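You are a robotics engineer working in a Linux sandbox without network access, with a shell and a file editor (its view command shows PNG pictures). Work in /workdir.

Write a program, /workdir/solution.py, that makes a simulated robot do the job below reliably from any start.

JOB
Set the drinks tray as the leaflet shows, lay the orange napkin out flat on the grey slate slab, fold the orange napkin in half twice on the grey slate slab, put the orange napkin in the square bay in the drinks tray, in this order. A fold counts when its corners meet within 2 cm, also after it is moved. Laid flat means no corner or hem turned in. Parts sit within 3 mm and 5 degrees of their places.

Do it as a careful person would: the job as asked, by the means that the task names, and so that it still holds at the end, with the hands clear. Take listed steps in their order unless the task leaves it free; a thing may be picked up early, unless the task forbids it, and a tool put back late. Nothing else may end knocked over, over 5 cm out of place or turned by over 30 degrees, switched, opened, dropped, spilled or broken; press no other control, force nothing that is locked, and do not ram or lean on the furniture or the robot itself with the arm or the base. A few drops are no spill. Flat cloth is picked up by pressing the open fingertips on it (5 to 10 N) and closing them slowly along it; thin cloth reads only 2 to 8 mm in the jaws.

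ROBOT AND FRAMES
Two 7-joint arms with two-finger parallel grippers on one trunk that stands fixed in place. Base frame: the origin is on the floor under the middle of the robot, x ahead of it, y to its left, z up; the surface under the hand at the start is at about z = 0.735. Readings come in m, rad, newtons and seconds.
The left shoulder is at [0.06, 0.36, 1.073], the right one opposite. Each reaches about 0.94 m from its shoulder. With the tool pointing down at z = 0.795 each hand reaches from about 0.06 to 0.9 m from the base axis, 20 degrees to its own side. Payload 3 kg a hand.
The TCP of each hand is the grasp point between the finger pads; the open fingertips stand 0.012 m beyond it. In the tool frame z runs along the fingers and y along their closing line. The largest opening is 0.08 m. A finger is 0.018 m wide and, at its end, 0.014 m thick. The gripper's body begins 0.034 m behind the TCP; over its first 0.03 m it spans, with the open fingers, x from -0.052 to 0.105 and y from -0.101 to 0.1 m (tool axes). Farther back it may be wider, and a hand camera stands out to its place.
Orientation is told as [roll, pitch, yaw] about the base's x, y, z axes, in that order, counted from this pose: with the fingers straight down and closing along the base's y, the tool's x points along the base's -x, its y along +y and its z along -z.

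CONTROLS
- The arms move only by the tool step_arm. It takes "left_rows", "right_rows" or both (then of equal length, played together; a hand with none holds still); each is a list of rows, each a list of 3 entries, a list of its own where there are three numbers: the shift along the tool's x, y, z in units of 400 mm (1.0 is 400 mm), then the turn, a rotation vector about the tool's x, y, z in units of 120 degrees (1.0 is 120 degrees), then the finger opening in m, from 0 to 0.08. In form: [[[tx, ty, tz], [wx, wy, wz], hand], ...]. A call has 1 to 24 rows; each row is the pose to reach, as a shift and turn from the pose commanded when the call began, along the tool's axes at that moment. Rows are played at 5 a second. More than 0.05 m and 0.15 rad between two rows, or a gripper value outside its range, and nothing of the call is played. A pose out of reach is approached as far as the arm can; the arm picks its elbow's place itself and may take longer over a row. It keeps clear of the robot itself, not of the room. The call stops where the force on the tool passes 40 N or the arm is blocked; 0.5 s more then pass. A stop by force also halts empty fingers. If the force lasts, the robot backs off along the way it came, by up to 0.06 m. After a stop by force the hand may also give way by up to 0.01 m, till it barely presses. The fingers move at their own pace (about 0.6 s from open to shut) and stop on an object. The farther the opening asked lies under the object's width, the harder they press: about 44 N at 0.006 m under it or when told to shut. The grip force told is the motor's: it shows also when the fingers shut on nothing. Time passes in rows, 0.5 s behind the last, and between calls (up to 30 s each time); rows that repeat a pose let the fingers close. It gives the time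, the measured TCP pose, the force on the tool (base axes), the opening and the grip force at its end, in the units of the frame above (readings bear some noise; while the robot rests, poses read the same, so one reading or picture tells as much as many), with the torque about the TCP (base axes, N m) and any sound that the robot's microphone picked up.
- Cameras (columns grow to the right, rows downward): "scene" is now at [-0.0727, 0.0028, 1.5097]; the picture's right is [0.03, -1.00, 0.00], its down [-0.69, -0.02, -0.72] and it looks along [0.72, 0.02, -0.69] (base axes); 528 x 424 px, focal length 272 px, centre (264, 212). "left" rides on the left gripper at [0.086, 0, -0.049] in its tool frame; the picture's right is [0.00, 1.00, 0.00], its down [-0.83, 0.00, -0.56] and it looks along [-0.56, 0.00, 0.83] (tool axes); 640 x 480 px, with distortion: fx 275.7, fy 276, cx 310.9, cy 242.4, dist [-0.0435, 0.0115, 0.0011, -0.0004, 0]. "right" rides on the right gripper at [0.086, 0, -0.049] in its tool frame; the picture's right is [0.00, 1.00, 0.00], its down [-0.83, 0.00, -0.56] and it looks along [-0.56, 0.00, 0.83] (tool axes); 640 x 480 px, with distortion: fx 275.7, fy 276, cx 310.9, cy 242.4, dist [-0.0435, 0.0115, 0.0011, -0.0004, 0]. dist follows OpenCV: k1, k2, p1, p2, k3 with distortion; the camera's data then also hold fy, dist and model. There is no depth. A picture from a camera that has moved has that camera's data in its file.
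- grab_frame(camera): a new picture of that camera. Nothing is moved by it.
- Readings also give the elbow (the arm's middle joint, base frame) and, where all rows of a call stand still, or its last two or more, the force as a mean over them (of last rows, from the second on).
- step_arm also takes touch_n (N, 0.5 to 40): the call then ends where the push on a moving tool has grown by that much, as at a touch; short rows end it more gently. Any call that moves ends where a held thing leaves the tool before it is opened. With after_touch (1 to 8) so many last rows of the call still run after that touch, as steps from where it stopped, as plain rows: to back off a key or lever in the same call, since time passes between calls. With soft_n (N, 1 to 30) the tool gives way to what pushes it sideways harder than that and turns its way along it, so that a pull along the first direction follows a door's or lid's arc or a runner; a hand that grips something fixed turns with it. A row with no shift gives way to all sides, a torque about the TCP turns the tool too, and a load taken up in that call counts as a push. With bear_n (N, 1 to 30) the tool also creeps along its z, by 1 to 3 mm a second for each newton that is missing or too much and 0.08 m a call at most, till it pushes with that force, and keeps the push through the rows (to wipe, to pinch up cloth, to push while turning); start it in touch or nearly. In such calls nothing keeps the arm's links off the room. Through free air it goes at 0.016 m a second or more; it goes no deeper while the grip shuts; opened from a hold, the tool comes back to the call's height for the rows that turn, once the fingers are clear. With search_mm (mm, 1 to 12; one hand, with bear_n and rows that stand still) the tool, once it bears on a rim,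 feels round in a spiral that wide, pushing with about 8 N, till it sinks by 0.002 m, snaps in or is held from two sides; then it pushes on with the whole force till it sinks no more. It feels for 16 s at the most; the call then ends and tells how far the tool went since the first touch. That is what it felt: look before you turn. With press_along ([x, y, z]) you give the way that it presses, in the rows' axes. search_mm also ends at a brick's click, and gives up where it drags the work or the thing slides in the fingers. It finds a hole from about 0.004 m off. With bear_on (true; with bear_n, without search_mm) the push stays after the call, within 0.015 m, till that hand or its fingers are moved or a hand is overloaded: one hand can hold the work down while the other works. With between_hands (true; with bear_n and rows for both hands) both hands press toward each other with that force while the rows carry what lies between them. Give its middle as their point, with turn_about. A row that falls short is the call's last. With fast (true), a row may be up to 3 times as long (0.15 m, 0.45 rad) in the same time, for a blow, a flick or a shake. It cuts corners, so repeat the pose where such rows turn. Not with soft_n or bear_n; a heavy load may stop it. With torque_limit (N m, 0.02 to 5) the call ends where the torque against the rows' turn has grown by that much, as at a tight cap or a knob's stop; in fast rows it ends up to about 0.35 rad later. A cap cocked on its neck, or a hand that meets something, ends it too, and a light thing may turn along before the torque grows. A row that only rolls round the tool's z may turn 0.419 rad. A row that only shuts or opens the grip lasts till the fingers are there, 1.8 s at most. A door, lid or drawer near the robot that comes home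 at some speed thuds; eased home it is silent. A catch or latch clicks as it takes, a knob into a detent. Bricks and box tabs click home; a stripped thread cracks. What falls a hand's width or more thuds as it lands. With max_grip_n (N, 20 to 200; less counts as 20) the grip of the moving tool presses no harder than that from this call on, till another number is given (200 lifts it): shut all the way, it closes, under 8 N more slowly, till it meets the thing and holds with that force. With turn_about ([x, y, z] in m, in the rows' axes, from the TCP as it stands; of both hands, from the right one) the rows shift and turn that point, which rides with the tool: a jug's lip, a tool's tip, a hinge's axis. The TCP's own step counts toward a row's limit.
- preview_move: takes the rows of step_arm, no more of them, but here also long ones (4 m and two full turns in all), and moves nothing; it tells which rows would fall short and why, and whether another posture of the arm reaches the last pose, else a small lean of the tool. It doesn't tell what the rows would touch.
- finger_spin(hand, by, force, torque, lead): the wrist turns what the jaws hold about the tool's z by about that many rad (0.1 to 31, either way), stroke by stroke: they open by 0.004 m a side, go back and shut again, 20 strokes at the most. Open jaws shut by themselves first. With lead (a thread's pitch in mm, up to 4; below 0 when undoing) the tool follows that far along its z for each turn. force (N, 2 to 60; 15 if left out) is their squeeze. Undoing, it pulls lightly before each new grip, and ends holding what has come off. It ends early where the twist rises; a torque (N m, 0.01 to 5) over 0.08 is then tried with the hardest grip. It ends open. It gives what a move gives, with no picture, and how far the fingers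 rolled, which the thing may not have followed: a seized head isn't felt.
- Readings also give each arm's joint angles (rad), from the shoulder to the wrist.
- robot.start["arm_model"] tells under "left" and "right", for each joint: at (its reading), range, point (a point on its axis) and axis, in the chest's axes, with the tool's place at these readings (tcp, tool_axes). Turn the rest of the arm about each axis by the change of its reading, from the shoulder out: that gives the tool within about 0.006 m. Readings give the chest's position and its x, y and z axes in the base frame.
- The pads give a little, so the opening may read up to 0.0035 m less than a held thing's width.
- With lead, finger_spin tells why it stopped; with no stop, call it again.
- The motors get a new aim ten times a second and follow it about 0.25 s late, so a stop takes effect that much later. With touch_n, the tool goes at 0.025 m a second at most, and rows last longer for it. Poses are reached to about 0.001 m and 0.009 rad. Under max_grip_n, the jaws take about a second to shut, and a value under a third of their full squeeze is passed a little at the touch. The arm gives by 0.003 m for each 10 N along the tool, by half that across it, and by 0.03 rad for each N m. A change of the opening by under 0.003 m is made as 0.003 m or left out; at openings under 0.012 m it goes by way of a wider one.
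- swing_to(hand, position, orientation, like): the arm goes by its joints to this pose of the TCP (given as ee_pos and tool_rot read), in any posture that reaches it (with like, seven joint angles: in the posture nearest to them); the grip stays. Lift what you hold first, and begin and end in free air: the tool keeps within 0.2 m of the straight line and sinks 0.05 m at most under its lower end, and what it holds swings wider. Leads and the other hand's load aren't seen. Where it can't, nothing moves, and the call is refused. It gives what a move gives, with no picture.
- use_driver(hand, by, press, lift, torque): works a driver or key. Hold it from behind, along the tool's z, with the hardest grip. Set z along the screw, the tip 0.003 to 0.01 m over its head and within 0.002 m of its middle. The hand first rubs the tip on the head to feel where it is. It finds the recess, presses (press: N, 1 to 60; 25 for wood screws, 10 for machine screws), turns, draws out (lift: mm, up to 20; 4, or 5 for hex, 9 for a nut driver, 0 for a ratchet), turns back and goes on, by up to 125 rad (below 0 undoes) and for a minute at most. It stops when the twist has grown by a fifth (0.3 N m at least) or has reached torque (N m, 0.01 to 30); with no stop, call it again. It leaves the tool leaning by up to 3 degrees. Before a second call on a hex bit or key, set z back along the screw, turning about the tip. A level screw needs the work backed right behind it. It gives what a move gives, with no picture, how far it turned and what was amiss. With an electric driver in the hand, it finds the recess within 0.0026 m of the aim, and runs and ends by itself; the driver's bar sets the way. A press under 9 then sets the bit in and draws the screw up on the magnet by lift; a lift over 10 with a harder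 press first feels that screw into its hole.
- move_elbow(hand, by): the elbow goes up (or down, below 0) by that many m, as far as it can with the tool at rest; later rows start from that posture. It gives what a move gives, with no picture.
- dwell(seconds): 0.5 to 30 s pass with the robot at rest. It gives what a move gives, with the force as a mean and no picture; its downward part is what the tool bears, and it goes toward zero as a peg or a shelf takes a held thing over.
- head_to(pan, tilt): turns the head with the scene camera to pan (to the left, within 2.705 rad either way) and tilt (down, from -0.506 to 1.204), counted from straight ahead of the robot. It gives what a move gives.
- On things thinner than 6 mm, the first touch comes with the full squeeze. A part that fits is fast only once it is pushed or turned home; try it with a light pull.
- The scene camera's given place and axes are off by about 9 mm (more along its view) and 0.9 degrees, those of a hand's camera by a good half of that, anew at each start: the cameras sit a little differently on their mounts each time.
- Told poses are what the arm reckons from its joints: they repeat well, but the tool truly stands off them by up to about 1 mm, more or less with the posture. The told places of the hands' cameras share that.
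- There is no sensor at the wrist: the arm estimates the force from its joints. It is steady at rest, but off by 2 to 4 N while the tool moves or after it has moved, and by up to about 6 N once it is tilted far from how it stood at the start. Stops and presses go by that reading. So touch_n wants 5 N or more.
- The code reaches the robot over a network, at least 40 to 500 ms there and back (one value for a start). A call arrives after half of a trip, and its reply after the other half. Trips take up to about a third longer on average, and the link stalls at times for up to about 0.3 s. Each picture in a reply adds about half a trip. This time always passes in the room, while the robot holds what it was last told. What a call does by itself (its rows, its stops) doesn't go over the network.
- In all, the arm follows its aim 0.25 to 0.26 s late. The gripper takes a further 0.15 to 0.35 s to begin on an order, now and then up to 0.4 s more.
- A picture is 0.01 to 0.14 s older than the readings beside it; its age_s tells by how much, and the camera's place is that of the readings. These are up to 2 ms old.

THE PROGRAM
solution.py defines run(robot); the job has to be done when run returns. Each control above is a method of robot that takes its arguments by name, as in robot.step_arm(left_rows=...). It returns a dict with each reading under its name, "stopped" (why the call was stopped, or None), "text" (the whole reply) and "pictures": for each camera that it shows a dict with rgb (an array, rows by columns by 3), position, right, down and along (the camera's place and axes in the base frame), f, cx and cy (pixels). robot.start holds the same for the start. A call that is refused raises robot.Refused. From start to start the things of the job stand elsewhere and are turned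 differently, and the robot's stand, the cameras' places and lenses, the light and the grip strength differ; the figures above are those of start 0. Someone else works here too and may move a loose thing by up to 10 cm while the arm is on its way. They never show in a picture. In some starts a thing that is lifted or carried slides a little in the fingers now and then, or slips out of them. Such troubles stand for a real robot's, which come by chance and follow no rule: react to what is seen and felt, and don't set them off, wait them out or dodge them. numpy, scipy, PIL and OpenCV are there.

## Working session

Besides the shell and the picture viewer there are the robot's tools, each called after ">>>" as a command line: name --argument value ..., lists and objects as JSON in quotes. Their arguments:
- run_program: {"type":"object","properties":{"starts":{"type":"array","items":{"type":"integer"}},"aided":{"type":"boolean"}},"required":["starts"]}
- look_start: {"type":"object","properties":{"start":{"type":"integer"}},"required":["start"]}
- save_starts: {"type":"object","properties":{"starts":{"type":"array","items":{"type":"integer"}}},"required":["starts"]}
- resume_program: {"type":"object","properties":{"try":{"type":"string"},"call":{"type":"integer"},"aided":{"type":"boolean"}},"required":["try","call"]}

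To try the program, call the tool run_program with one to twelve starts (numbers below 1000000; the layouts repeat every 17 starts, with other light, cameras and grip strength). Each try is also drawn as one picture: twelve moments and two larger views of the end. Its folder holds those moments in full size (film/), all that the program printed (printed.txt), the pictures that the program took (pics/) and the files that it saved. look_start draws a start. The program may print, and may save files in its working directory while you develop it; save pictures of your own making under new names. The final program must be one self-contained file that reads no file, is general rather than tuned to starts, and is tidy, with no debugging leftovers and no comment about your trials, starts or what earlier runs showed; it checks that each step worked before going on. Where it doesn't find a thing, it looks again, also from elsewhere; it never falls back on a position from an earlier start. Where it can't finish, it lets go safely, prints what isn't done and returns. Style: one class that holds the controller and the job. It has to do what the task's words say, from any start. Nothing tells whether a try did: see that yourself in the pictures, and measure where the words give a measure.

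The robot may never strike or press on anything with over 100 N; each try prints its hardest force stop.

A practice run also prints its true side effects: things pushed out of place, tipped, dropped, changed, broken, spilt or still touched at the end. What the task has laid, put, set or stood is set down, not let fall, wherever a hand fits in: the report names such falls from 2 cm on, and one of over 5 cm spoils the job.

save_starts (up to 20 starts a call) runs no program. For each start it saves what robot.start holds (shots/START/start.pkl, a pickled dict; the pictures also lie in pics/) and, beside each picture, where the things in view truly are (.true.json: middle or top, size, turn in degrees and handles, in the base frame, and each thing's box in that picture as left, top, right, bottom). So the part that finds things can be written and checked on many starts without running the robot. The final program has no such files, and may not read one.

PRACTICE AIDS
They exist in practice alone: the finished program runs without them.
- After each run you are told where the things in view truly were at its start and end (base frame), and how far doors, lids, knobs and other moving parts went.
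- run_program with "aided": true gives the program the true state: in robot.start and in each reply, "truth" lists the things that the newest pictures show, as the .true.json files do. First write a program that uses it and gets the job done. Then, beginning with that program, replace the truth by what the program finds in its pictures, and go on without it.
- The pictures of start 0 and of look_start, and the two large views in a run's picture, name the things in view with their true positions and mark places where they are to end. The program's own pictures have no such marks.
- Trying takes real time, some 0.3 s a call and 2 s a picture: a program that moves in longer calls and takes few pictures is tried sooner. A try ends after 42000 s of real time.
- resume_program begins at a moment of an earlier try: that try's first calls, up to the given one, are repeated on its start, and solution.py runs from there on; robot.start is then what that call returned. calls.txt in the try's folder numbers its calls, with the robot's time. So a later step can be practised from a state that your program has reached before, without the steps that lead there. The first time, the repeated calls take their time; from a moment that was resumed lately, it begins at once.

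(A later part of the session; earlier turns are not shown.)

```bash
cd /workdir && ls dev runs | head -120 && wc -l dev/p*.py
```

```text
dev:
ba.pkl
base0.py
build.sh
cal.pkl
crop.py
cv.py
lc.sh
lg.sh
lint.py
lp.py
ls.py
mock.py
mont.py
off.py
p0_head.py
p1_motion.py
p2_camera.py
p3_trayvision.py
p4_partvision.py
p5_plan.py
p6_tray.py
p7_clothvision.py
p8_cloth.py
t_ba.py
t_cal.py
t_det.py
t_prof.py
x1.py
x10.py
x2.py
x3.py
x4.py
x5.py
x6.py
x7.py
x8.py
x9.py
xc.py
xlib.py
xp.py

runs:
002_start1
003_start0
004_start0
005_start0
005_start1
005_start3
005_start4
006_start0
006_start1
006_start10
006_start12
006_start13
006_start19
006_start24
006_start28
006_start3
006_start5
006_start6
006_start9
007_start0
007_start1
007_start9
008_start12
008_start14
008_start2
008_start5
008_start7
008_start9
009_start0
009_start11
009_start3
009_start8
010_start0
010_start10
010_start13
010_start6
011_start0
011_start12
011_start13
012_start0
012_start1
012_start10
012_start12
012_start9
013_start1
014_start1
015_start1
016_start1
017_start0
017_start1
017_start12
017_start3
017_start6
018_start0
018_start1
018_start12
018_start3
018_start6
019_start0
019_start1
019_start12
019_start3
019_start6
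  156 dev/p0_head.py
   78 dev/p1_motion.py
  100 dev/p2_camera.py
  102 dev/p3_trayvision.py
  238 dev/p4_partvision.py
  121 dev/p5_plan.py
  315 dev/p6_tray.py
   86 dev/p7_clothvision.py
  289 dev/p8_cloth.py
 1485 total
```

```bash
cd /workdir && cat dev/p0_head.py dev/p1_motion.py
```

```text
"""Set the drinks tray, then spread the napkin on the slab, fold it twice and put it in the tray's bay."""

import itertools
from types import SimpleNamespace

import cv2
import numpy as np
from scipy import ndimage
from scipy.optimize import least_squares
from scipy.spatial.transform import Rotation

HANDS = ("left", "right")
SIDE = {"left": 1.0, "right": -1.0}
OTHER = {"left": "right", "right": "left"}
UP = np.array([0.0, 0.0, 1.0])
FINGERS_DOWN = np.diag([-1.0, 1.0, -1.0])
TABLE = 0.735

# Sections of a finger: z, half width, inner and outer face counted from the pad.
FINGER = ((0.012, 0.009, 0.0, 0.014), (-0.008, 0.009, 0.0, 0.016), (-0.009, 0.009, 0.005, 0.016),
          (-0.022, 0.011, 0.011, 0.026), (-0.04, 0.011, 0.009, 0.027))
# The hand as boxes (low and high corner) and drums (radius, from z, to z) in the tool frame.
HAND_BOXES = np.array([[(-19, -104, -122), (19, 104, -34)], [(-26, -65, -110), (26, 65, -58)], [(-32, 0, -157), (32, 90, -115)],
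                       [(-53, -17, -82), (-26, 17, -43)], [(72, -24, -88), (116, 24, -44)], [(26, -10, -100), (80, 10, -68)]]) / 1000
HAND_DRUMS = ((0.033, -0.11, -0.08), (0.044, -0.29, -0.107))
WRIST_BACK, WRIST_ASIDE, ARM_LENGTH = 0.207, 0.088, 0.719
EYE, GAZE = np.array([0.086, 0.0, -0.049]), np.array([-0.56, 0.0, 0.83])

# The tray in its own frame: u runs from the bay to the glasses, v to the left of that.
TRAY_HALF = np.array([0.195, 0.102])
TRAY_TOP, TRAY_FLOOR = TABLE + 0.022, TABLE + 0.009
BAY_MIDDLE, BAY_HALF = np.array([-0.095, 0.0]), np.array([0.092, 0.094])
SEATS = {"decanter": [(0.036, 0.046)], "pot": [(0.036, -0.05)],
         "glass": [(u, v) for u in (0.106, 0.162) for v in (0.064, 0.0, -0.064)]}
SEAT_RADIUS = {"decanter": 0.0288, "pot": 0.0288, "glass": 0.0176}
LEAFLET_WIDTH = 0.42

# The parts are round: (radius, height) from the foot up.
PROFILES = {kind: np.array(profile) / 1000 for kind, profile in {
    "decanter": [(26.5, 0), (28, 2.7), (28, 75), (12.9, 100), (12.2, 121), (14.3, 122.6), (14.9, 128)],
    "stopper": [(6.1, 0), (7.5, 3.2), (7.8, 15), (10, 15.2), (14.8, 18.2), (14.7, 30.7), (8.7, 37.3)],
    "pot": [(24.7, 0), (27.9, 3.2), (27.9, 46.6), (27.1, 48.2)],
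    "lid": [(20.5, 0), (22.5, 5.8), (27.6, 6.1), (28.2, 10.6), (7.7, 15.6), (9, 27.5), (5.7, 31.2)],
    "glass": [(16.8, 0), (18.8, 54.2)],
    "ring": [(19, 0), (19, 16)]}.items()}
# Shapes whose outlines show within those of the parts.
INSIDES = {kind: np.array(profile) / 1000 for kind, profile in {
    "decanter": [(24.2, 6.5), (25.3, 73.5), (18.7, 84)],
    "pot": [(23.3, 48.2), (23.3, 48.4)],
    "lid": [(7.7, 15.6), (9, 27.5), (5.7, 31.2)],
    "glass": [(15.5, 11.4), (17, 53.8)]}.items()}
# What to look for round each part's axis: colour, height, inner and outer radius, weight.
MARKS = {
    "pot": [("yellow", 0.047, 0.0235, 0.028, 0.7), ("dark", 0.047, 0, 0.02, 0.5), ("dark", 0.047, 0.024, 0.028, -0.5), ("yellow", 0.047, 0.034, 0.04, -0.5)],
    "lid": [("yellow", 0.01, 0.012, 0.026, 0.8), ("green", 0.027, 0, 0.006, 0.4), ("green", 0.027, 0.012, 0.017, -0.8), ("yellow", 0.01, 0.033, 0.04, -0.8)],
    "glass": [("green", 0.008, 0, 0.014, 0.6), ("green", 0.045, 0, 0.016, 0.6), ("green", 0.025, 0.025, 0.032, -1.0)],
    "decanter": [("wine", 0.012, 0, 0.023, 0.6), ("wine", 0.07, 0, 0.023, 0.6), ("wine", 0.04, 0.038, 0.05, -1.2)],
    "stopper": [("amber", 0.026, 0, 0.013, 1.2), ("amber", 0.026, 0.019, 0.027, -1.2)],
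    "ring": [("walnut", 0.012, 0.008, 0.018, 1.2), ("walnut", 0.012, 0.024, 0.032, -1.5)]}
# What shows of each part however it lies: a colour, and the height and radius of a ball full of it.
BLOBS = {"pot": ("yellow", 0.022, 0.022), "lid": ("yellow", 0.008, 0.018), "glass": ("green", 0.027, 0.015),
         "decanter": ("wine", 0.043, 0.024), "stopper": ("amber", 0.024, 0.011)}
# The ways a fallen part may point: tilt from upright and step between headings, in degrees.
TUMBLES = ((0, 360), (22, 40), (45, 24), (68, 15), (90, 6), (112, 20), (137, 24), (179, 360))
# Freedoms of a fit are rows of a shift of the part's foot and a change of its axis.
SLIDING, FLOATING = np.eye(6)[:2], np.eye(6)[:3]
COUNTS = {"pot": 1, "lid": 1, "glass": 6, "decanter": 1, "stopper": 1, "ring": 1}
# How high over its foot the fingertips take each part, and how wide it is there.
GRIPS = {"decanter": (0.098, 0.027), "stopper": (0.0185, 0.029), "pot": (0.033, 0.056), "lid": (0.0175, 0.017), "glass": (0.035, 0.037)}
# The part that each closure sits in, and how deep.
CLOSES = {"stopper": ("decanter", 0.015), "lid": ("pot", 0.006)}
# Where each hand looks from in a survey: x, y counted from the tray, z, yaw, pitch.
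TOURS = {"left": ((0.66, 0.16, 0.98, 0.0, 0.15), (0.68, -0.01, 0.95, 0.0, 0.15), (0.74, 0.16, 0.98, -1.57, 0.1),
                  (0.73, 0.06, 0.94, -3.14, 0.45), (0.6, 0.1, 0.94, -3.14, 0.45)),
         "right": ((0.66, -0.02, 0.98, 0.0, 0.15), (0.64, -0.28, 0.98, 0.0, 0.15), (0.74, -0.18, 0.98, 1.57, 0.1),
                   (0.73, -0.04, 0.94, 3.14, 0.45), (0.59, -0.27, 0.95, 3.14, 0.45), (0.79, -0.3, 0.96, 3.14, 0.5))}
# Close looks at the empty tray, which pin down how each camera sits on its hand.
CLOSE_LOOKS = {"left": ((0.72, 0.08, 0.835, -1.4, 0.0), (0.75, 0.04, 0.835, -0.3, -0.15)),
               "right": ((0.74, -0.06, 0.835, 1.4, 0.0), (0.75, -0.02, 0.835, 0.3, -0.15))}
PITCHES, YAWS = np.radians(np.arange(-140, 141, 2.5)), np.radians(np.arange(-180, 180, 7.5))

NAPKIN = 0.26
# The height of the TCP with the fingertips on flat cloth, and the leans tried for that.
ON_CLOTH, LEANS = TABLE + 0.0135, sorted(np.arange(-0.6, 0.61, 0.03), key=abs)
# The yaws at which the hands work side by side, with their cameras on the outside.
ABREAST = {"left": -np.pi / 2, "right": np.pi / 2}
# The outward directions of the right, far, left and near hem.
HEMS = np.array([(0.0, -1.0), (1.0, 0.0), (0.0, 1.0), (-1.0, 0.0)])


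class Unfinished(Exception):
    """A step of the job could not be done."""


class Mishap(Exception):
    """A move with the napkin went otherwise than planned."""


def attitude(yaw=0.0, pitch=0.0, roll=0.0):
    """Tool axes (as columns) for angles counted from the fingers-down pose."""
    return Rotation.from_euler("xyz", [roll, pitch, yaw]).as_matrix() @ FINGERS_DOWN


def turn_between(a, b):
    return Rotation.from_matrix(a.T @ b).as_rotvec()


def turned(axes, rotvec):
    return axes @ rotation(rotvec)


def swing(a, b):
    """The shortest rotation vector that takes direction a to direction b."""
    normal = np.cross(a, b)
    return unit(normal) * np.arctan2(length(normal), np.sum(a * b, axis=-1))[..., None]


def rotation(rotvec):
    return Rotation.from_rotvec(rotvec).as_matrix()


def length(v):
    return np.linalg.norm(v, axis=-1)


def unit(v):
    v = np.asarray(v, float)
    return v / np.maximum(length(v), 1e-12)[..., None]


def heading(angle):
    return np.stack([np.cos(angle), np.sin(angle)], axis=-1)


def bearing(v):
    return np.arctan2(v[..., 1], v[..., 0])


def across(v):
    return np.stack([-v[..., 1], v[..., 0]], axis=-1)


def wrap(angle, period=2 * np.pi):
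    return (angle + period / 2) % period - period / 2


def ramp(value, low, high):
    return np.clip((value - low) / (high - low), 0.0, 1.0)


def at(xy, z):
    """Points of the plan view lifted to height z."""
    xy = np.asarray(xy, float)[..., :2]
    return np.concatenate([xy, np.broadcast_to(z, xy.shape[:-1])[..., None]], axis=-1)


class DrinksTrayJob:
    def __init__(self, robot):
        self.robot = robot
        self.state = dict(robot.start)
        self.opening = {hand: 0.08 for hand in HANDS}
        chest = np.array(self.state["chest position"])
        self.shoulder = {hand: chest + self.state["arm_model"][hand]["point"][0] for hand in HANDS}
        self.mount = {camera: np.zeros(6) for camera in (*HANDS, "scene")}
        self.white = {camera: np.array([210.0, 203.0, 183.0]) for camera in self.mount}
        self.tray = self.slab = self.stage = None
        self.parts = []
        self.held = {hand: None for hand in HANDS}
        self.pinching = set()
        self.leaflet = self.heap = np.zeros((0, 3))

    # ------------------------------------------------------------------ motion

    def pose(self, hand):
        roll, pitch, yaw = self.state[hand + "_tool_rot"]
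        return np.array(self.state[hand + "_ee_pos"]), attitude(yaw, pitch, roll)

    def width(self, hand):
        return self.state[hand + "_width"]

    def play(self, paths, **options):
        """Run equally long lists of (position, axes, opening), one a hand; gives the reason of a stop."""
        while any(paths.values()):
            lead = max(self.rows_needed(self.pose(hand), path[0], 0.048, 0.145) for hand, path in paths.items())
            paths = {hand: self.line(self.pose(hand), path[0], lead, path[0][2]) + path[1:] for hand, path in paths.items()}
            rows = {}
            for hand, path in paths.items():
                origin, axes = self.pose(hand)
                self.opening[hand] = path[:24][-1][2]
                rows[hand + "_rows"] = [[((p - origin) @ axes / 0.4).tolist(), (turn_between(axes, r) / np.radians(120)).tolist(), float(w)]
                                        for p, r, w in path[:24]]
            self.state.update(self.robot.step_arm(**rows, **options))
            if self.state["stopped"]:
                return self.state["stopped"]
            paths = {hand: path[24:] for hand, path in paths.items()}
        return None

    @staticmethod
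    def rows_needed(start, end, step, turn=0.13):
        return max(1, int(np.ceil(max(length(end[0] - start[0]) / step, length(turn_between(start[1], end[1])) / turn))))

    @staticmethod
    def line(start, end, count, opening):
        rotvec = turn_between(start[1], end[1])
        return [(start[0] + (end[0] - start[0]) * s, turned(start[1], rotvec * s), opening)
                for s in np.arange(1, count + 1) / count]

    def through(self, hand, poses, opening=None, step=0.04, **options):
        """Move one hand along straight lines through the poses."""
        opening = self.opening[hand] if opening is None else opening
        path, last = [], self.pose(hand)
        for pose in poses:
            path += self.line(last, pose, self.rows_needed(last, pose, step), opening)
            last = pose
        return self.play({hand: path}, **options)

    def move(self, hand, position=None, axes=None, opening=None, step=0.04, **options):
        position = self.pose(hand)[0] if position is None else np.asarray(position, float)
        axes = self.pose(hand)[1] if axes is None else axes
        return self.through(hand, [(position, axes)], opening, step, **options)

    def together(self, routes, step=0.04, **options):
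        """Move both hands in time with each other through as many poses each."""
        paths, last = {hand: [] for hand in routes}, {hand: self.pose(hand) for hand in routes}
        for poses in zip(*routes.values()):
            count = max(self.rows_needed(last[hand], pose, step) for hand, pose in zip(routes, poses))
            for hand, pose in zip(routes, poses):
                paths[hand] += self.line(last[hand], pose, count, self.opening[hand])
                last[hand] = pose
        return self.play(paths, **options)

    def fingers(self, hand, openings, **options):
        return self.play({hand: [(*self.pose(hand), w) for w in openings]}, **options)
```

```bash
cd /workdir && cat dev/p7_clothvision.py dev/p8_cloth.py
```

```text
    # -------------------------------------------------------- seeing the napkin

    def find_slab(self, view):
        """The slab's low and high corner: the grey patch, with the napkin on it, left of the tray."""
        places = self.grid((0.45, self.tray[1]), (1.0, self.tray[1] + 0.7), 0.002)
        colours, seen = self.plan_view(view, at(places, TABLE))
        red, yellow, light = self.tones(view, colours)
        grey = seen & (red > -0.25) & (red + yellow < 0.08) & (light < -0.2)
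        grey = self.largest(ndimage.binary_opening(grey, np.ones((5, 5))))
        self.slab = np.array([[places[grey][:, k][order].item() for k, order in enumerate(ends)]
                              for ends in np.argsort(places[grey], axis=0)[[40, -40]]])
        tray_end = self.on_tray(TRAY_HALF * np.array([(1, 1), (1, -1), (-1, 1), (-1, -1)]))[:, 1].max()
        self.stage = np.array([self.slab[:, 0].mean(), (max(tray_end + 0.02, self.slab[0, 1]) + self.slab[1, 1]) / 2])
        beside = self.grid((self.slab[0, 0], self.slab[1, 1] + 0.028), self.slab[1] + (0.05, 0.2), 0.015).reshape(-1, 2)
        self.heap = np.concatenate([at(beside, TABLE + 0.01), at(beside, TABLE + 0.03), at(beside + (0, 0.07), TABLE + 0.05)])

    @staticmethod
    def largest(mask):
        labels, count = ndimage.label(mask)
        return labels == 1 + np.bincount(labels.ravel(), minlength=2)[1:].argmax()

    def see_napkin(self, view, height=TABLE + 0.002, area=None):
        """The napkin's outline, anticlockwise in steps of 2 mm."""
        low, high = self.slab + [[-0.035, -0.12], [0.06, 0.1]] if area is None else area
        places = self.grid(low, high, 0.001)
        colours, seen = self.plan_view(view, at(places, height))
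        red, yellow, light = self.tones(view, colours)
        on_slab = np.all((places > self.slab[0] + 0.005) & (places < self.slab[1] - 0.005), axis=-1)
        on_slab &= np.any(np.abs(self.in_tray(places)) > TRAY_HALF + [0.03, 0.015], axis=-1)
        orange = np.where(on_slab, red > 0.25, ((red > 0.56) | (red > yellow + 0.24)) & (light > -0.55))
        mask = ndimage.binary_fill_holes(self.largest(ndimage.binary_opening(orange & seen, np.ones((3, 3)))))
        if mask.sum() < 3000:
            return None
        contour = max(cv2.findContours(mask.T.astype(np.uint8), cv2.RETR_EXTERNAL, cv2.CHAIN_APPROX_NONE)[0], key=len)[::-1, 0]
        contour = low + 0.001 * ndimage.gaussian_filter1d(contour.astype(float), 1.5, axis=0, mode="wrap")
        run = np.append(0.0, np.cumsum(length(np.diff(contour, axis=0))))
        outline = np.column_stack([np.interp(np.arange(0, run[-1], 0.002), run, values) for values in contour.T])
        napkin = SimpleNamespace(outline=outline, share=1e-6 * mask.sum() / NAPKIN ** 2, centre=places[mask].mean(axis=0),
                                 corners=self.outline_corners(outline), points=self.quadrilateral(outline))
        napkin.sides = np.roll(napkin.points, -1, axis=0) - napkin.points
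        napkin.whole = np.array([self.is_whole(outline, self.corner_near(napkin, point)) for point in napkin.points])
        return napkin

    @staticmethod
    def straight_run(points):
        """Direction and length of the straight stretch with which a piece of outline begins."""
        for count in range(8, len(points)):
            way = unit(points[count] - points[2])
            if np.abs((points[2:count] - points[2]) @ across(way)).max() > 0.0015 + 0.00004 * count:
                break
        return unit(points[min(count - 1, 20)] - points[2]), 0.002 * (count - 1)

    def outline_corners(self, outline):
        """The outline's sharp points, each with the two edges that leave it."""
        turn = wrap(bearing(np.roll(outline, -10, axis=0) - outline) - bearing(outline - np.roll(outline, 10, axis=0)))
        corners = []
        for index in np.flatnonzero((turn == ndimage.maximum_filter1d(turn, 15, mode="wrap")) & (turn > 0.7)):
            piece = outline.take(index + np.arange(-10, 11), axis=0, mode="wrap")
            index += np.argmax(piece[5:-5] @ across(piece[0] - piece[-1])) - 5
            around = np.roll(outline, -index, axis=0)
            ways, runs = zip(self.straight_run(around), self.straight_run(np.roll(around[::-1], 1, axis=0)))
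            corners.append(SimpleNamespace(index=index, point=around[0], ways=np.array(ways), runs=np.array(runs),
                                           angle=(bearing(ways[1]) - bearing(ways[0])) % (2 * np.pi)))
        return corners
    def corner_near(self, napkin, point, reach=0.015):
        return min((c for c in napkin.corners if length(c.point - point) < reach), key=lambda c: length(c.point - point), default=None)

    @staticmethod
    def quadrilateral(outline):
        """The four points of an outline that enclose the most, anticlockwise from the near right one."""
        diagonals = heading(np.radians(cv2.minAreaRect(outline.astype(np.float32))[2] + np.arange(45, 360, 90)))
        points = outline[np.argmax(outline @ diagonals.T, axis=0)]
        for k in list(range(4)) * 2:
            points[k] = outline[np.argmax(outline @ across(points[k - 1] - points[k - 3]))]
        return np.roll(points, -points.sum(axis=1).argmin(), axis=0)

    @staticmethod
    def is_whole(outline, corner):
        """Whether two straight hems run right up to this point and meet there squarely."""
        if corner is None:
            return False
        around = np.roll(outline, -corner.index, axis=0)
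        starts, ways = around[[9, -9]], unit(around[[24, -24]] - around[[9, -9]])
        return abs(ways[0] @ ways[1]) < 0.26 and np.abs(np.sum((corner.point - starts) * across(ways), axis=1)).max() < 0.008

    # ------------------------------------------------------ handling the napkin

    def reaching(self, hand, position, yaw):
        """The pose at this place that leans away from the shoulder no more than the reach calls for."""
        about = np.cross(unit(at(position - self.shoulder[hand], 0.0)), UP)
        axes = rotation(np.arange(0, 1.1, 0.01)[:, None] * about) @ attitude(yaw)
        return position, axes[np.argmax(np.minimum(self.spare_reach(hand, position, axes), 0.008))]

    def footing(self, hand, spot, yaws, opening=0.044):
        """Tool axes that set both fingertips on this spot with room round the hand, or None."""
        yaws = [yaw for yaw in yaws if abs(wrap(yaw - self.easy_yaw(hand, at(spot, TABLE)))) < 2.7]
        if not yaws or spot[0] < self.slab[0, 0] - 0.025:
            return None
        axes = Rotation.from_euler("yz", list(itertools.product(LEANS, yaws))).as_matrix() @ FINGERS_DOWN
        positions = np.tile(at(spot, ON_CLOTH), (len(axes), 1))
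        fits = np.minimum(self.spare_reach(hand, positions + 0.02 * UP, axes), self.clearance(hand, positions, axes, opening, self.obstacles())) > 0.007
        return axes[fits.argmax()] if fits.any() else None

    def either_way(self, hand, spot, yaw):
        easy = self.easy_yaw(hand, at(spot, TABLE))
        return sorted((yaw, yaw + np.pi), key=lambda angle: abs(wrap(angle - easy)))

    def check_arrival(self, hand, position):
        if length(self.pose(hand)[0] - position) > 0.012:
            raise Mishap(f"the {hand} hand did not get to its place")

    def hover(self, hand, spot, axes, opening=0.044, height=0.07):
        if axes is None:
            raise Mishap(f"the {hand} hand has no room at the napkin")
        self.travel(hand, at(spot, TABLE + height), axes, opening)
        self.check_arrival(hand, at(spot, TABLE + height))

    def touch_down(self, hand, spot, axes):
        self.move(hand, at(spot, ON_CLOTH + 0.016), axes, step=0.012)
        self.move(hand, at(spot, TABLE), axes, step=0.005, touch_n=6)
        self.check_arrival(hand, at(spot, ON_CLOTH))

    def pinch(self, hand, spot, axes, force=5):
        """Press the open fingertips on the cloth and close them slowly along it."""
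        self.touch_down(hand, spot, axes)
        for _ in range(3):
            openings = [min(self.width(hand), 0.08), *np.arange(min(self.width(hand), 0.08), 0.004, -0.005), 0.0, 0.0]
            if not self.fingers(hand, openings, bear_n=force, press_along=(-UP @ axes).tolist(), max_grip_n=20):
                break
        self.fingers(hand, [0.0])
        self.pinching.add(hand)
        self.check_pinches()

    def check_pinches(self):
        for hand in self.pinching:
            if self.width(hand) < 0.0008:
                raise Mishap(f"the napkin is not in the {hand} hand")

    def carry(self, routes, step=0.02):
        """Take the napkin through stops of (spot, height over the table, yaw), as many for each hand."""
        stops = {hand: np.array([(*self.pose(hand)[0], self.lean_and_twist(hand, *self.pose(hand))[1])]
                                + [(*spot, TABLE + height, yaw) for spot, height, yaw in route]) for hand, route in routes.items()}
        legs = np.max([length(np.diff(stop, axis=0) * (1, 1, 1, 0.15)) for stop in stops.values()], axis=0)
        self.together({hand: [self.reaching(hand, row[:3], row[3]) for a, b, leg in zip(stop, stop[1:], legs)
                              for row in np.linspace(a, b, int(leg / step) + 2)[1:]] for hand, stop in stops.items()})
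        self.check_pinches()
        for hand, stop in stops.items():
            self.check_arrival(hand, stop[-1, :3])

    def yaw_of(self, hand):
        return self.lean_and_twist(hand, *self.pose(hand))[1]

    def release(self, hands):
        self.play({hand: [(self.pose(hand)[0] + lift * UP, self.pose(hand)[1], 0.04) for lift in (0, 0, 0, 0, 0.01, 0.025, 0.04, 0.06)]
                   for hand in hands})
        self.pinching -= set(hands)

    def put_down(self):
        """Lower whatever the hands still have of the napkin over the slab, and let go of it."""
        for hand in [hand for hand in HANDS if hand not in self.pinching or self.width(hand) < 0.0008]:
            self.release([hand])
            if hand == "right" or self.pinching - {hand}:
                self.park(hand)
        if self.pinching:
            spots = {hand: self.pose(hand)[0][:2] for hand in self.pinching}
            if len(spots) == 1 and max(self.pose(hand)[0][2] for hand in spots) > TABLE + 0.06:
                spots = {hand: self.stage if hand == "left" else self.right_place() for hand in spots}
            self.together({hand: [self.reaching(hand, at(spot, z), self.yaw_of(hand)) for z in (self.pose(hand)[0][2], TABLE + 0.03)]
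                           for hand, spot in spots.items()}, step=0.02)
            self.release(spots)

    def drag(self, start, end, yaw, turn=0.0, opening=0.07):
        """Press the left fingertips on the napkin and slide it."""
        options = [(self.footing("left", start, [y], opening), self.footing("left", end, [y + turn], opening))
                   for y in self.either_way("left", start, yaw)]
        first, last = next((pair for pair in options if all(axes is not None for axes in pair)), (None, None))
        self.hover("left", start, first, opening)
        self.touch_down("left", start, first)
        self.move("left", at(end, self.pose("left")[0][2]), last, step=0.008, bear_n=4, press_along=(-UP @ first).tolist())
        self.move("left", self.pose("left")[0] + 0.05 * UP, step=0.015)

    def view_from_above(self, spot, height=0.33):
        self.make_room_for("left")
        axes = attitude(0.0, 0.39)
        self.travel("left", at(spot, TABLE + height) - axes @ EYE, axes, 0.08)
        return self.look("left")

    def survey_napkin(self):
        for shift in ((-0.03, 0.0), (-0.06, -0.12), (-0.06, 0.1)):
            napkin = self.see_napkin(self.view_from_above(self.stage + shift))
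            if napkin:
                return napkin
        raise Unfinished("the napkin is not to be seen")

    # ----------------------------------------------------- spreading the napkin

    def right_place(self):
        """Where the right hand holds the napkin's near right corner."""
        return np.array([self.slab[0, 0] + 0.06, self.stage[1] - 0.125])

    def pinch_corner(self, hand, corner):
        """Take a corner so that the hem towards the other hand leads straight away from the camera."""
        side = corner.ways[int(hand == "left")]
        top = -SIDE[hand] * across(side)
        spot = corner.point + 0.015 * top + 0.019 * side
        axes = self.footing(hand, spot, [bearing(top)])
        self.hover(hand, spot, axes)
        self.pinch(hand, spot, axes)

    def hem_grips(self, napkin):
        """Spots well along the edges that leave the corners, best first, each with the way it is to be trailed."""
        grips = []
        for corner, k in itertools.product(napkin.corners, (0, 1)):
            run = np.clip(corner.runs[k] - 0.01, 0.03, 0.11)
            index = corner.index + (1 - 2 * k) * int(run / 0.002)
            before, point, after = napkin.outline.take([index - 6, index, index + 6], axis=0, mode="wrap")
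            inward = across(unit(after - before))
            spot = point + 0.019 * inward
            axes = self.footing("left", spot, self.either_way("left", spot, bearing(after - before)))
            if axes is not None:
                grips.append((run * (1 + self.is_whole(napkin.outline, corner)), spot, axes, bearing((1 - 2 * k) * inward)))
        return [grip[1:] for grip in sorted(grips, key=lambda grip: -grip[0])]

    def trail(self, yaw):
        """Let the napkin hang from the left hand and lay it down so that its lowest corner lies before the right hand."""
        way, goal = heading(0.9), self.right_place() - 0.015
        origin = goal - 0.04 * way
        for _ in range(2):
            self.make_room_for("left")
            self.carry({"left": [((self.pose("left")[0][:2] + self.stage) / 2, 0.3, self.yaw_of("left")), (origin + 0.04 * way, 0.38, yaw)]}, 0.03)
            self.carry({"left": [(origin, 0.34, yaw), (origin + 0.31 * way, 0.04, yaw)]})
            self.travel("right", at(goal - (0, 0.05), TABLE + 0.14), attitude(ABREAST["right"]), 0.08)
            napkin = self.see_napkin(self.look("right"), area=(self.slab[0] - (0.035, 0.15), self.stage + 0.05))
            if not napkin or not napkin.corners:
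                break
            tip = min(napkin.corners, key=lambda corner: corner.point @ way)
            if self.footing("right", tip.point + 0.024 * way, [bearing(across(tip.ways[0]))]) is not None:
                return tip
            origin = origin + goal - tip.point
        raise Mishap("no corner of the napkin came within the right hand's reach")

    def hang(self, spot, angle, most, yaws):
        """Lift the napkin with both hands, the right one over the spot, and part them till it is taut."""
        spots = {hand: self.pose(hand)[0][:2] for hand in HANDS}
        span = min(length(spots["left"] - spots["right"]), most)
        ends = {"left": spot + span * heading(angle), "right": spot}
        self.carry({hand: [(spots[hand], 0.14, self.yaw_of(hand)), (ends[hand], 0.3, yaws[hand])] for hand in HANDS})
        self.move("left", at(spot + (most + 0.002) * heading(angle), TABLE + 0.3), step=0.004, touch_n=6)
        self.check_pinches()
        return length(self.pose("left")[0] - self.pose("right")[0]) - 0.004

    def open_out(self, napkin, attempt):
        """Get two neighbouring corners of the napkin into the hands, however it lies."""
        grips = self.hem_grips(napkin) or [(napkin.centre, self.footing("left", napkin.centre, YAWS[::6]), 0.0)]
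        spot, axes, leading = grips[attempt // 2 % len(grips)]
        self.hover("left", spot, axes)
        self.pinch("left", spot, axes)
        yaw = 0.9 - np.pi / 2 + np.pi * round((wrap(self.yaw_of("left") - leading) + np.pi / 2) / np.pi)
        self.pinch_corner("right", self.trail(yaw if yaw < 0 else -3.4))
        place, yaws = self.right_place(), {"left": self.yaw_of("left"), "right": ABREAST["right"]}
        span = self.hang(place + (-0.03, 0.03), 1.1, 0.34, yaws)
        slant = np.clip(np.arccos(min(NAPKIN / (span + 0.04), 1.0)), 0.4, 0.7)
        stops = [(place + (-0.09, 0.07), 1.2, 0.29), (place + (-0.09, 0.07), 1.2, 0.26), (place, slant, 0.025)]
        self.carry({hand: [(spot + (hand == "left") * span * heading(angle), height, yaws[hand]) for spot, angle, height in stops] for hand in HANDS})
        self.release(["left"])
        axes = attitude(ABREAST["left"], 0.39)
        self.travel("left", at(self.stage + (-0.07, 0.12), TABLE + 0.3) - axes @ EYE, axes, 0.08)
        napkin = self.see_napkin(self.look("left"))
        corners = [corner for corner in napkin.corners if length(corner.point - place) > 0.14] if napkin else []
        if not corners:
            raise Mishap("no second corner of the napkin came to light")
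        corner = max(corners, key=lambda corner: corner.point @ heading(slant + 1.75))
        apart = place - corner.point
        self.carry({"right": [(corner.point + max(length(apart), 0.23) * unit(apart), 0.025, bearing(-apart))]})
        self.pinch_corner("left", corner)

    def take_near_corners(self, napkin):
        corners = {"right": self.corner_near(napkin, napkin.points[0], 0.03), "left": self.corner_near(napkin, napkin.points[3], 0.03)}
        if not all(corners.values()):
            raise Mishap("the napkin has no two near corners")
        along = unit(napkin.sides[3])
        self.hover("left", napkin.points[3] - 0.1 * along, attitude(ABREAST["left"]), height=0.16)
        for hand, corner in corners.items():
            corner.ways = np.array([across(along)] * 2)
            self.pinch_corner(hand, corner)

    def lay_out(self, whole=True):
        """Hang the napkin from two corners and lay it down: whole, or just its lower hem, at the near side."""
        span = self.hang(self.stage - (0.06, 0.115), np.pi / 2, NAPKIN - 0.026, ABREAST)
        lanes = {hand: self.stage[1] + SIDE[hand] * span / 2 for hand in HANDS}
        near, shoulder = self.slab[0, 0], self.shoulder["right"]
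        far = min(near + 0.29, shoulder[0] + np.sqrt(0.925 ** 2 - (lanes["right"] - shoulder[1]) ** 2))
        stops = ([(far, 0.29), (far, 0.255), (max(near + 0.005, far - 0.26), 0.019)] if whole else
                 [(near + 0.02, 0.29), (near + 0.02, 0.255), (near + 0.15, 0.13), (near + 0.14, 0.03)])
        self.carry({hand: [((x, lanes[hand]), height, ABREAST[hand]) for x, height in stops] for hand in HANDS}, 0.016)
        self.release(HANDS)

    def draw_hem(self, napkin, k, middle):
        """Slide the napkin by one hem till that lies square and half a napkin from the given middle."""
        side = napkin.sides[k]
        start = napkin.points[k] + side / 2 + 0.035 * across(unit(side))
        self.drag(start, middle + (NAPKIN / 2 - 0.035) * HEMS[k], bearing(across(side)), wrap(bearing(across(HEMS[k])) - bearing(side)))

    def lies_flat(self, napkin):
        on_slab = np.all((napkin.points > self.slab[0]) & (napkin.points < self.slab[1]))
        return on_slab and napkin.whole.all() and napkin.share > 0.985 and length(napkin.sides).min() > NAPKIN - 0.012

    def spread_napkin(self):
        smoothed = laid = opened = 0
        for _ in range(12):
            napkin = self.survey_napkin()
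            if self.lies_flat(napkin):
                return napkin
            hems = napkin.whole & np.roll(napkin.whole, -1) & (np.abs(length(napkin.sides) - NAPKIN + 0.01) < 0.025)
            near_hem_handy = self.footing("right", napkin.points[0] + 0.017, [bearing(-napkin.sides[3])]) is not None
            try:
                if napkin.whole.all() and napkin.share > 0.7 and smoothed < 5:
                    smoothed += 1
                    short = np.sum((self.stage - napkin.points - napkin.sides / 2) * HEMS, axis=1)
                    self.draw_hem(napkin, short.argmax(), self.stage + 0.008 * HEMS[short.argmax()])
                elif (hems[3] or hems[1] and napkin.share > 0.7) and laid < 4:
                    laid += 1
                    if not near_hem_handy:
                        self.draw_hem(napkin, 3, self.stage - (0.035, 0))
                        continue
                    smoothed = 0
                    self.take_near_corners(napkin)
                    self.lay_out(whole=hems[3])
                else:
                    smoothed, laid, opened = 0, 0, opened + 1
                    self.open_out(napkin, opened - 1)
                    self.lay_out()
            except Mishap as mishap:
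                self.recover(mishap)
        raise Unfinished("the napkin does not lie flat")

    def recover(self, mishap):
        self.put_down()

    # ------------------------------------------------------- folding the napkin

    def fold_once(self, napkin):
        """Lift the napkin by the middles of its side hems, so that the halves hang together, and lay it down."""
        for _ in range(4):
            ends = {"right": napkin.points[0] + napkin.sides[0] / 2, "left": napkin.points[2] + napkin.sides[2] / 2}
            crease = unit(ends["left"] - ends["right"])
            spots = {hand: end - SIDE[hand] * 0.02 * crease for hand, end in ends.items()}
            axes = {hand: self.footing(hand, spot, [bearing(-SIDE[hand] * crease)]) for hand, spot in spots.items()}
            if all(a is not None for a in axes.values()):
                break
            lane = self.stage[1] - NAPKIN / 2 + 0.02
            x = next((x for x in self.slab[0, 0] + np.arange(0.15, 0.085, -0.005)
                      if self.footing("right", np.array([x + 0.012, lane]), [ABREAST["right"]]) is not None), self.slab[0, 0] + 0.085)
            self.draw_hem(napkin, 3, np.array([x, self.stage[1]]))
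            napkin = self.survey_napkin()
        self.hover("left", spots["left"] + 0.1 * crease, axes["left"], height=0.16)
        for hand, spot in spots.items():
            self.hover(hand, spot, axes[hand])
            self.pinch(hand, spot, axes[hand])
        span, near = length(spots["left"] - spots["right"]), self.slab[0, 0] + 0.035
        self.carry({hand: [(spots[hand], 0.165, self.yaw_of(hand))] + [((x, self.stage[1] + SIDE[hand] * span / 2), height, ABREAST[hand])
                           for x, height in ((near + 0.15, 0.165), (near + 0.15, 0.145), (near, 0.018))] for hand in HANDS}, 0.012)
        self.release(HANDS)

    def fold_again(self, napkin):
        """Lift the folded napkin by its middle and lay it down towards the right."""
        spot, along = napkin.points.mean(axis=0), unit(napkin.sides[1] - napkin.sides[3])
        axes = self.footing("left", spot, [bearing(-across(along))], 0.06)
        self.hover("left", spot, axes, 0.06)
        self.pinch("left", spot, axes, 10)
        end = np.array([self.slab[0, 0] + 0.09, self.stage[1] - 0.1])
        self.carry({"left": [(spot, 0.17, 0.0), (end + (0, 0.15), 0.17, 0.0), (end + (0, 0.15), 0.15, 0.0), (end, 0.02, 0.0)]}, 0.012)
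        self.release(["left"])
```

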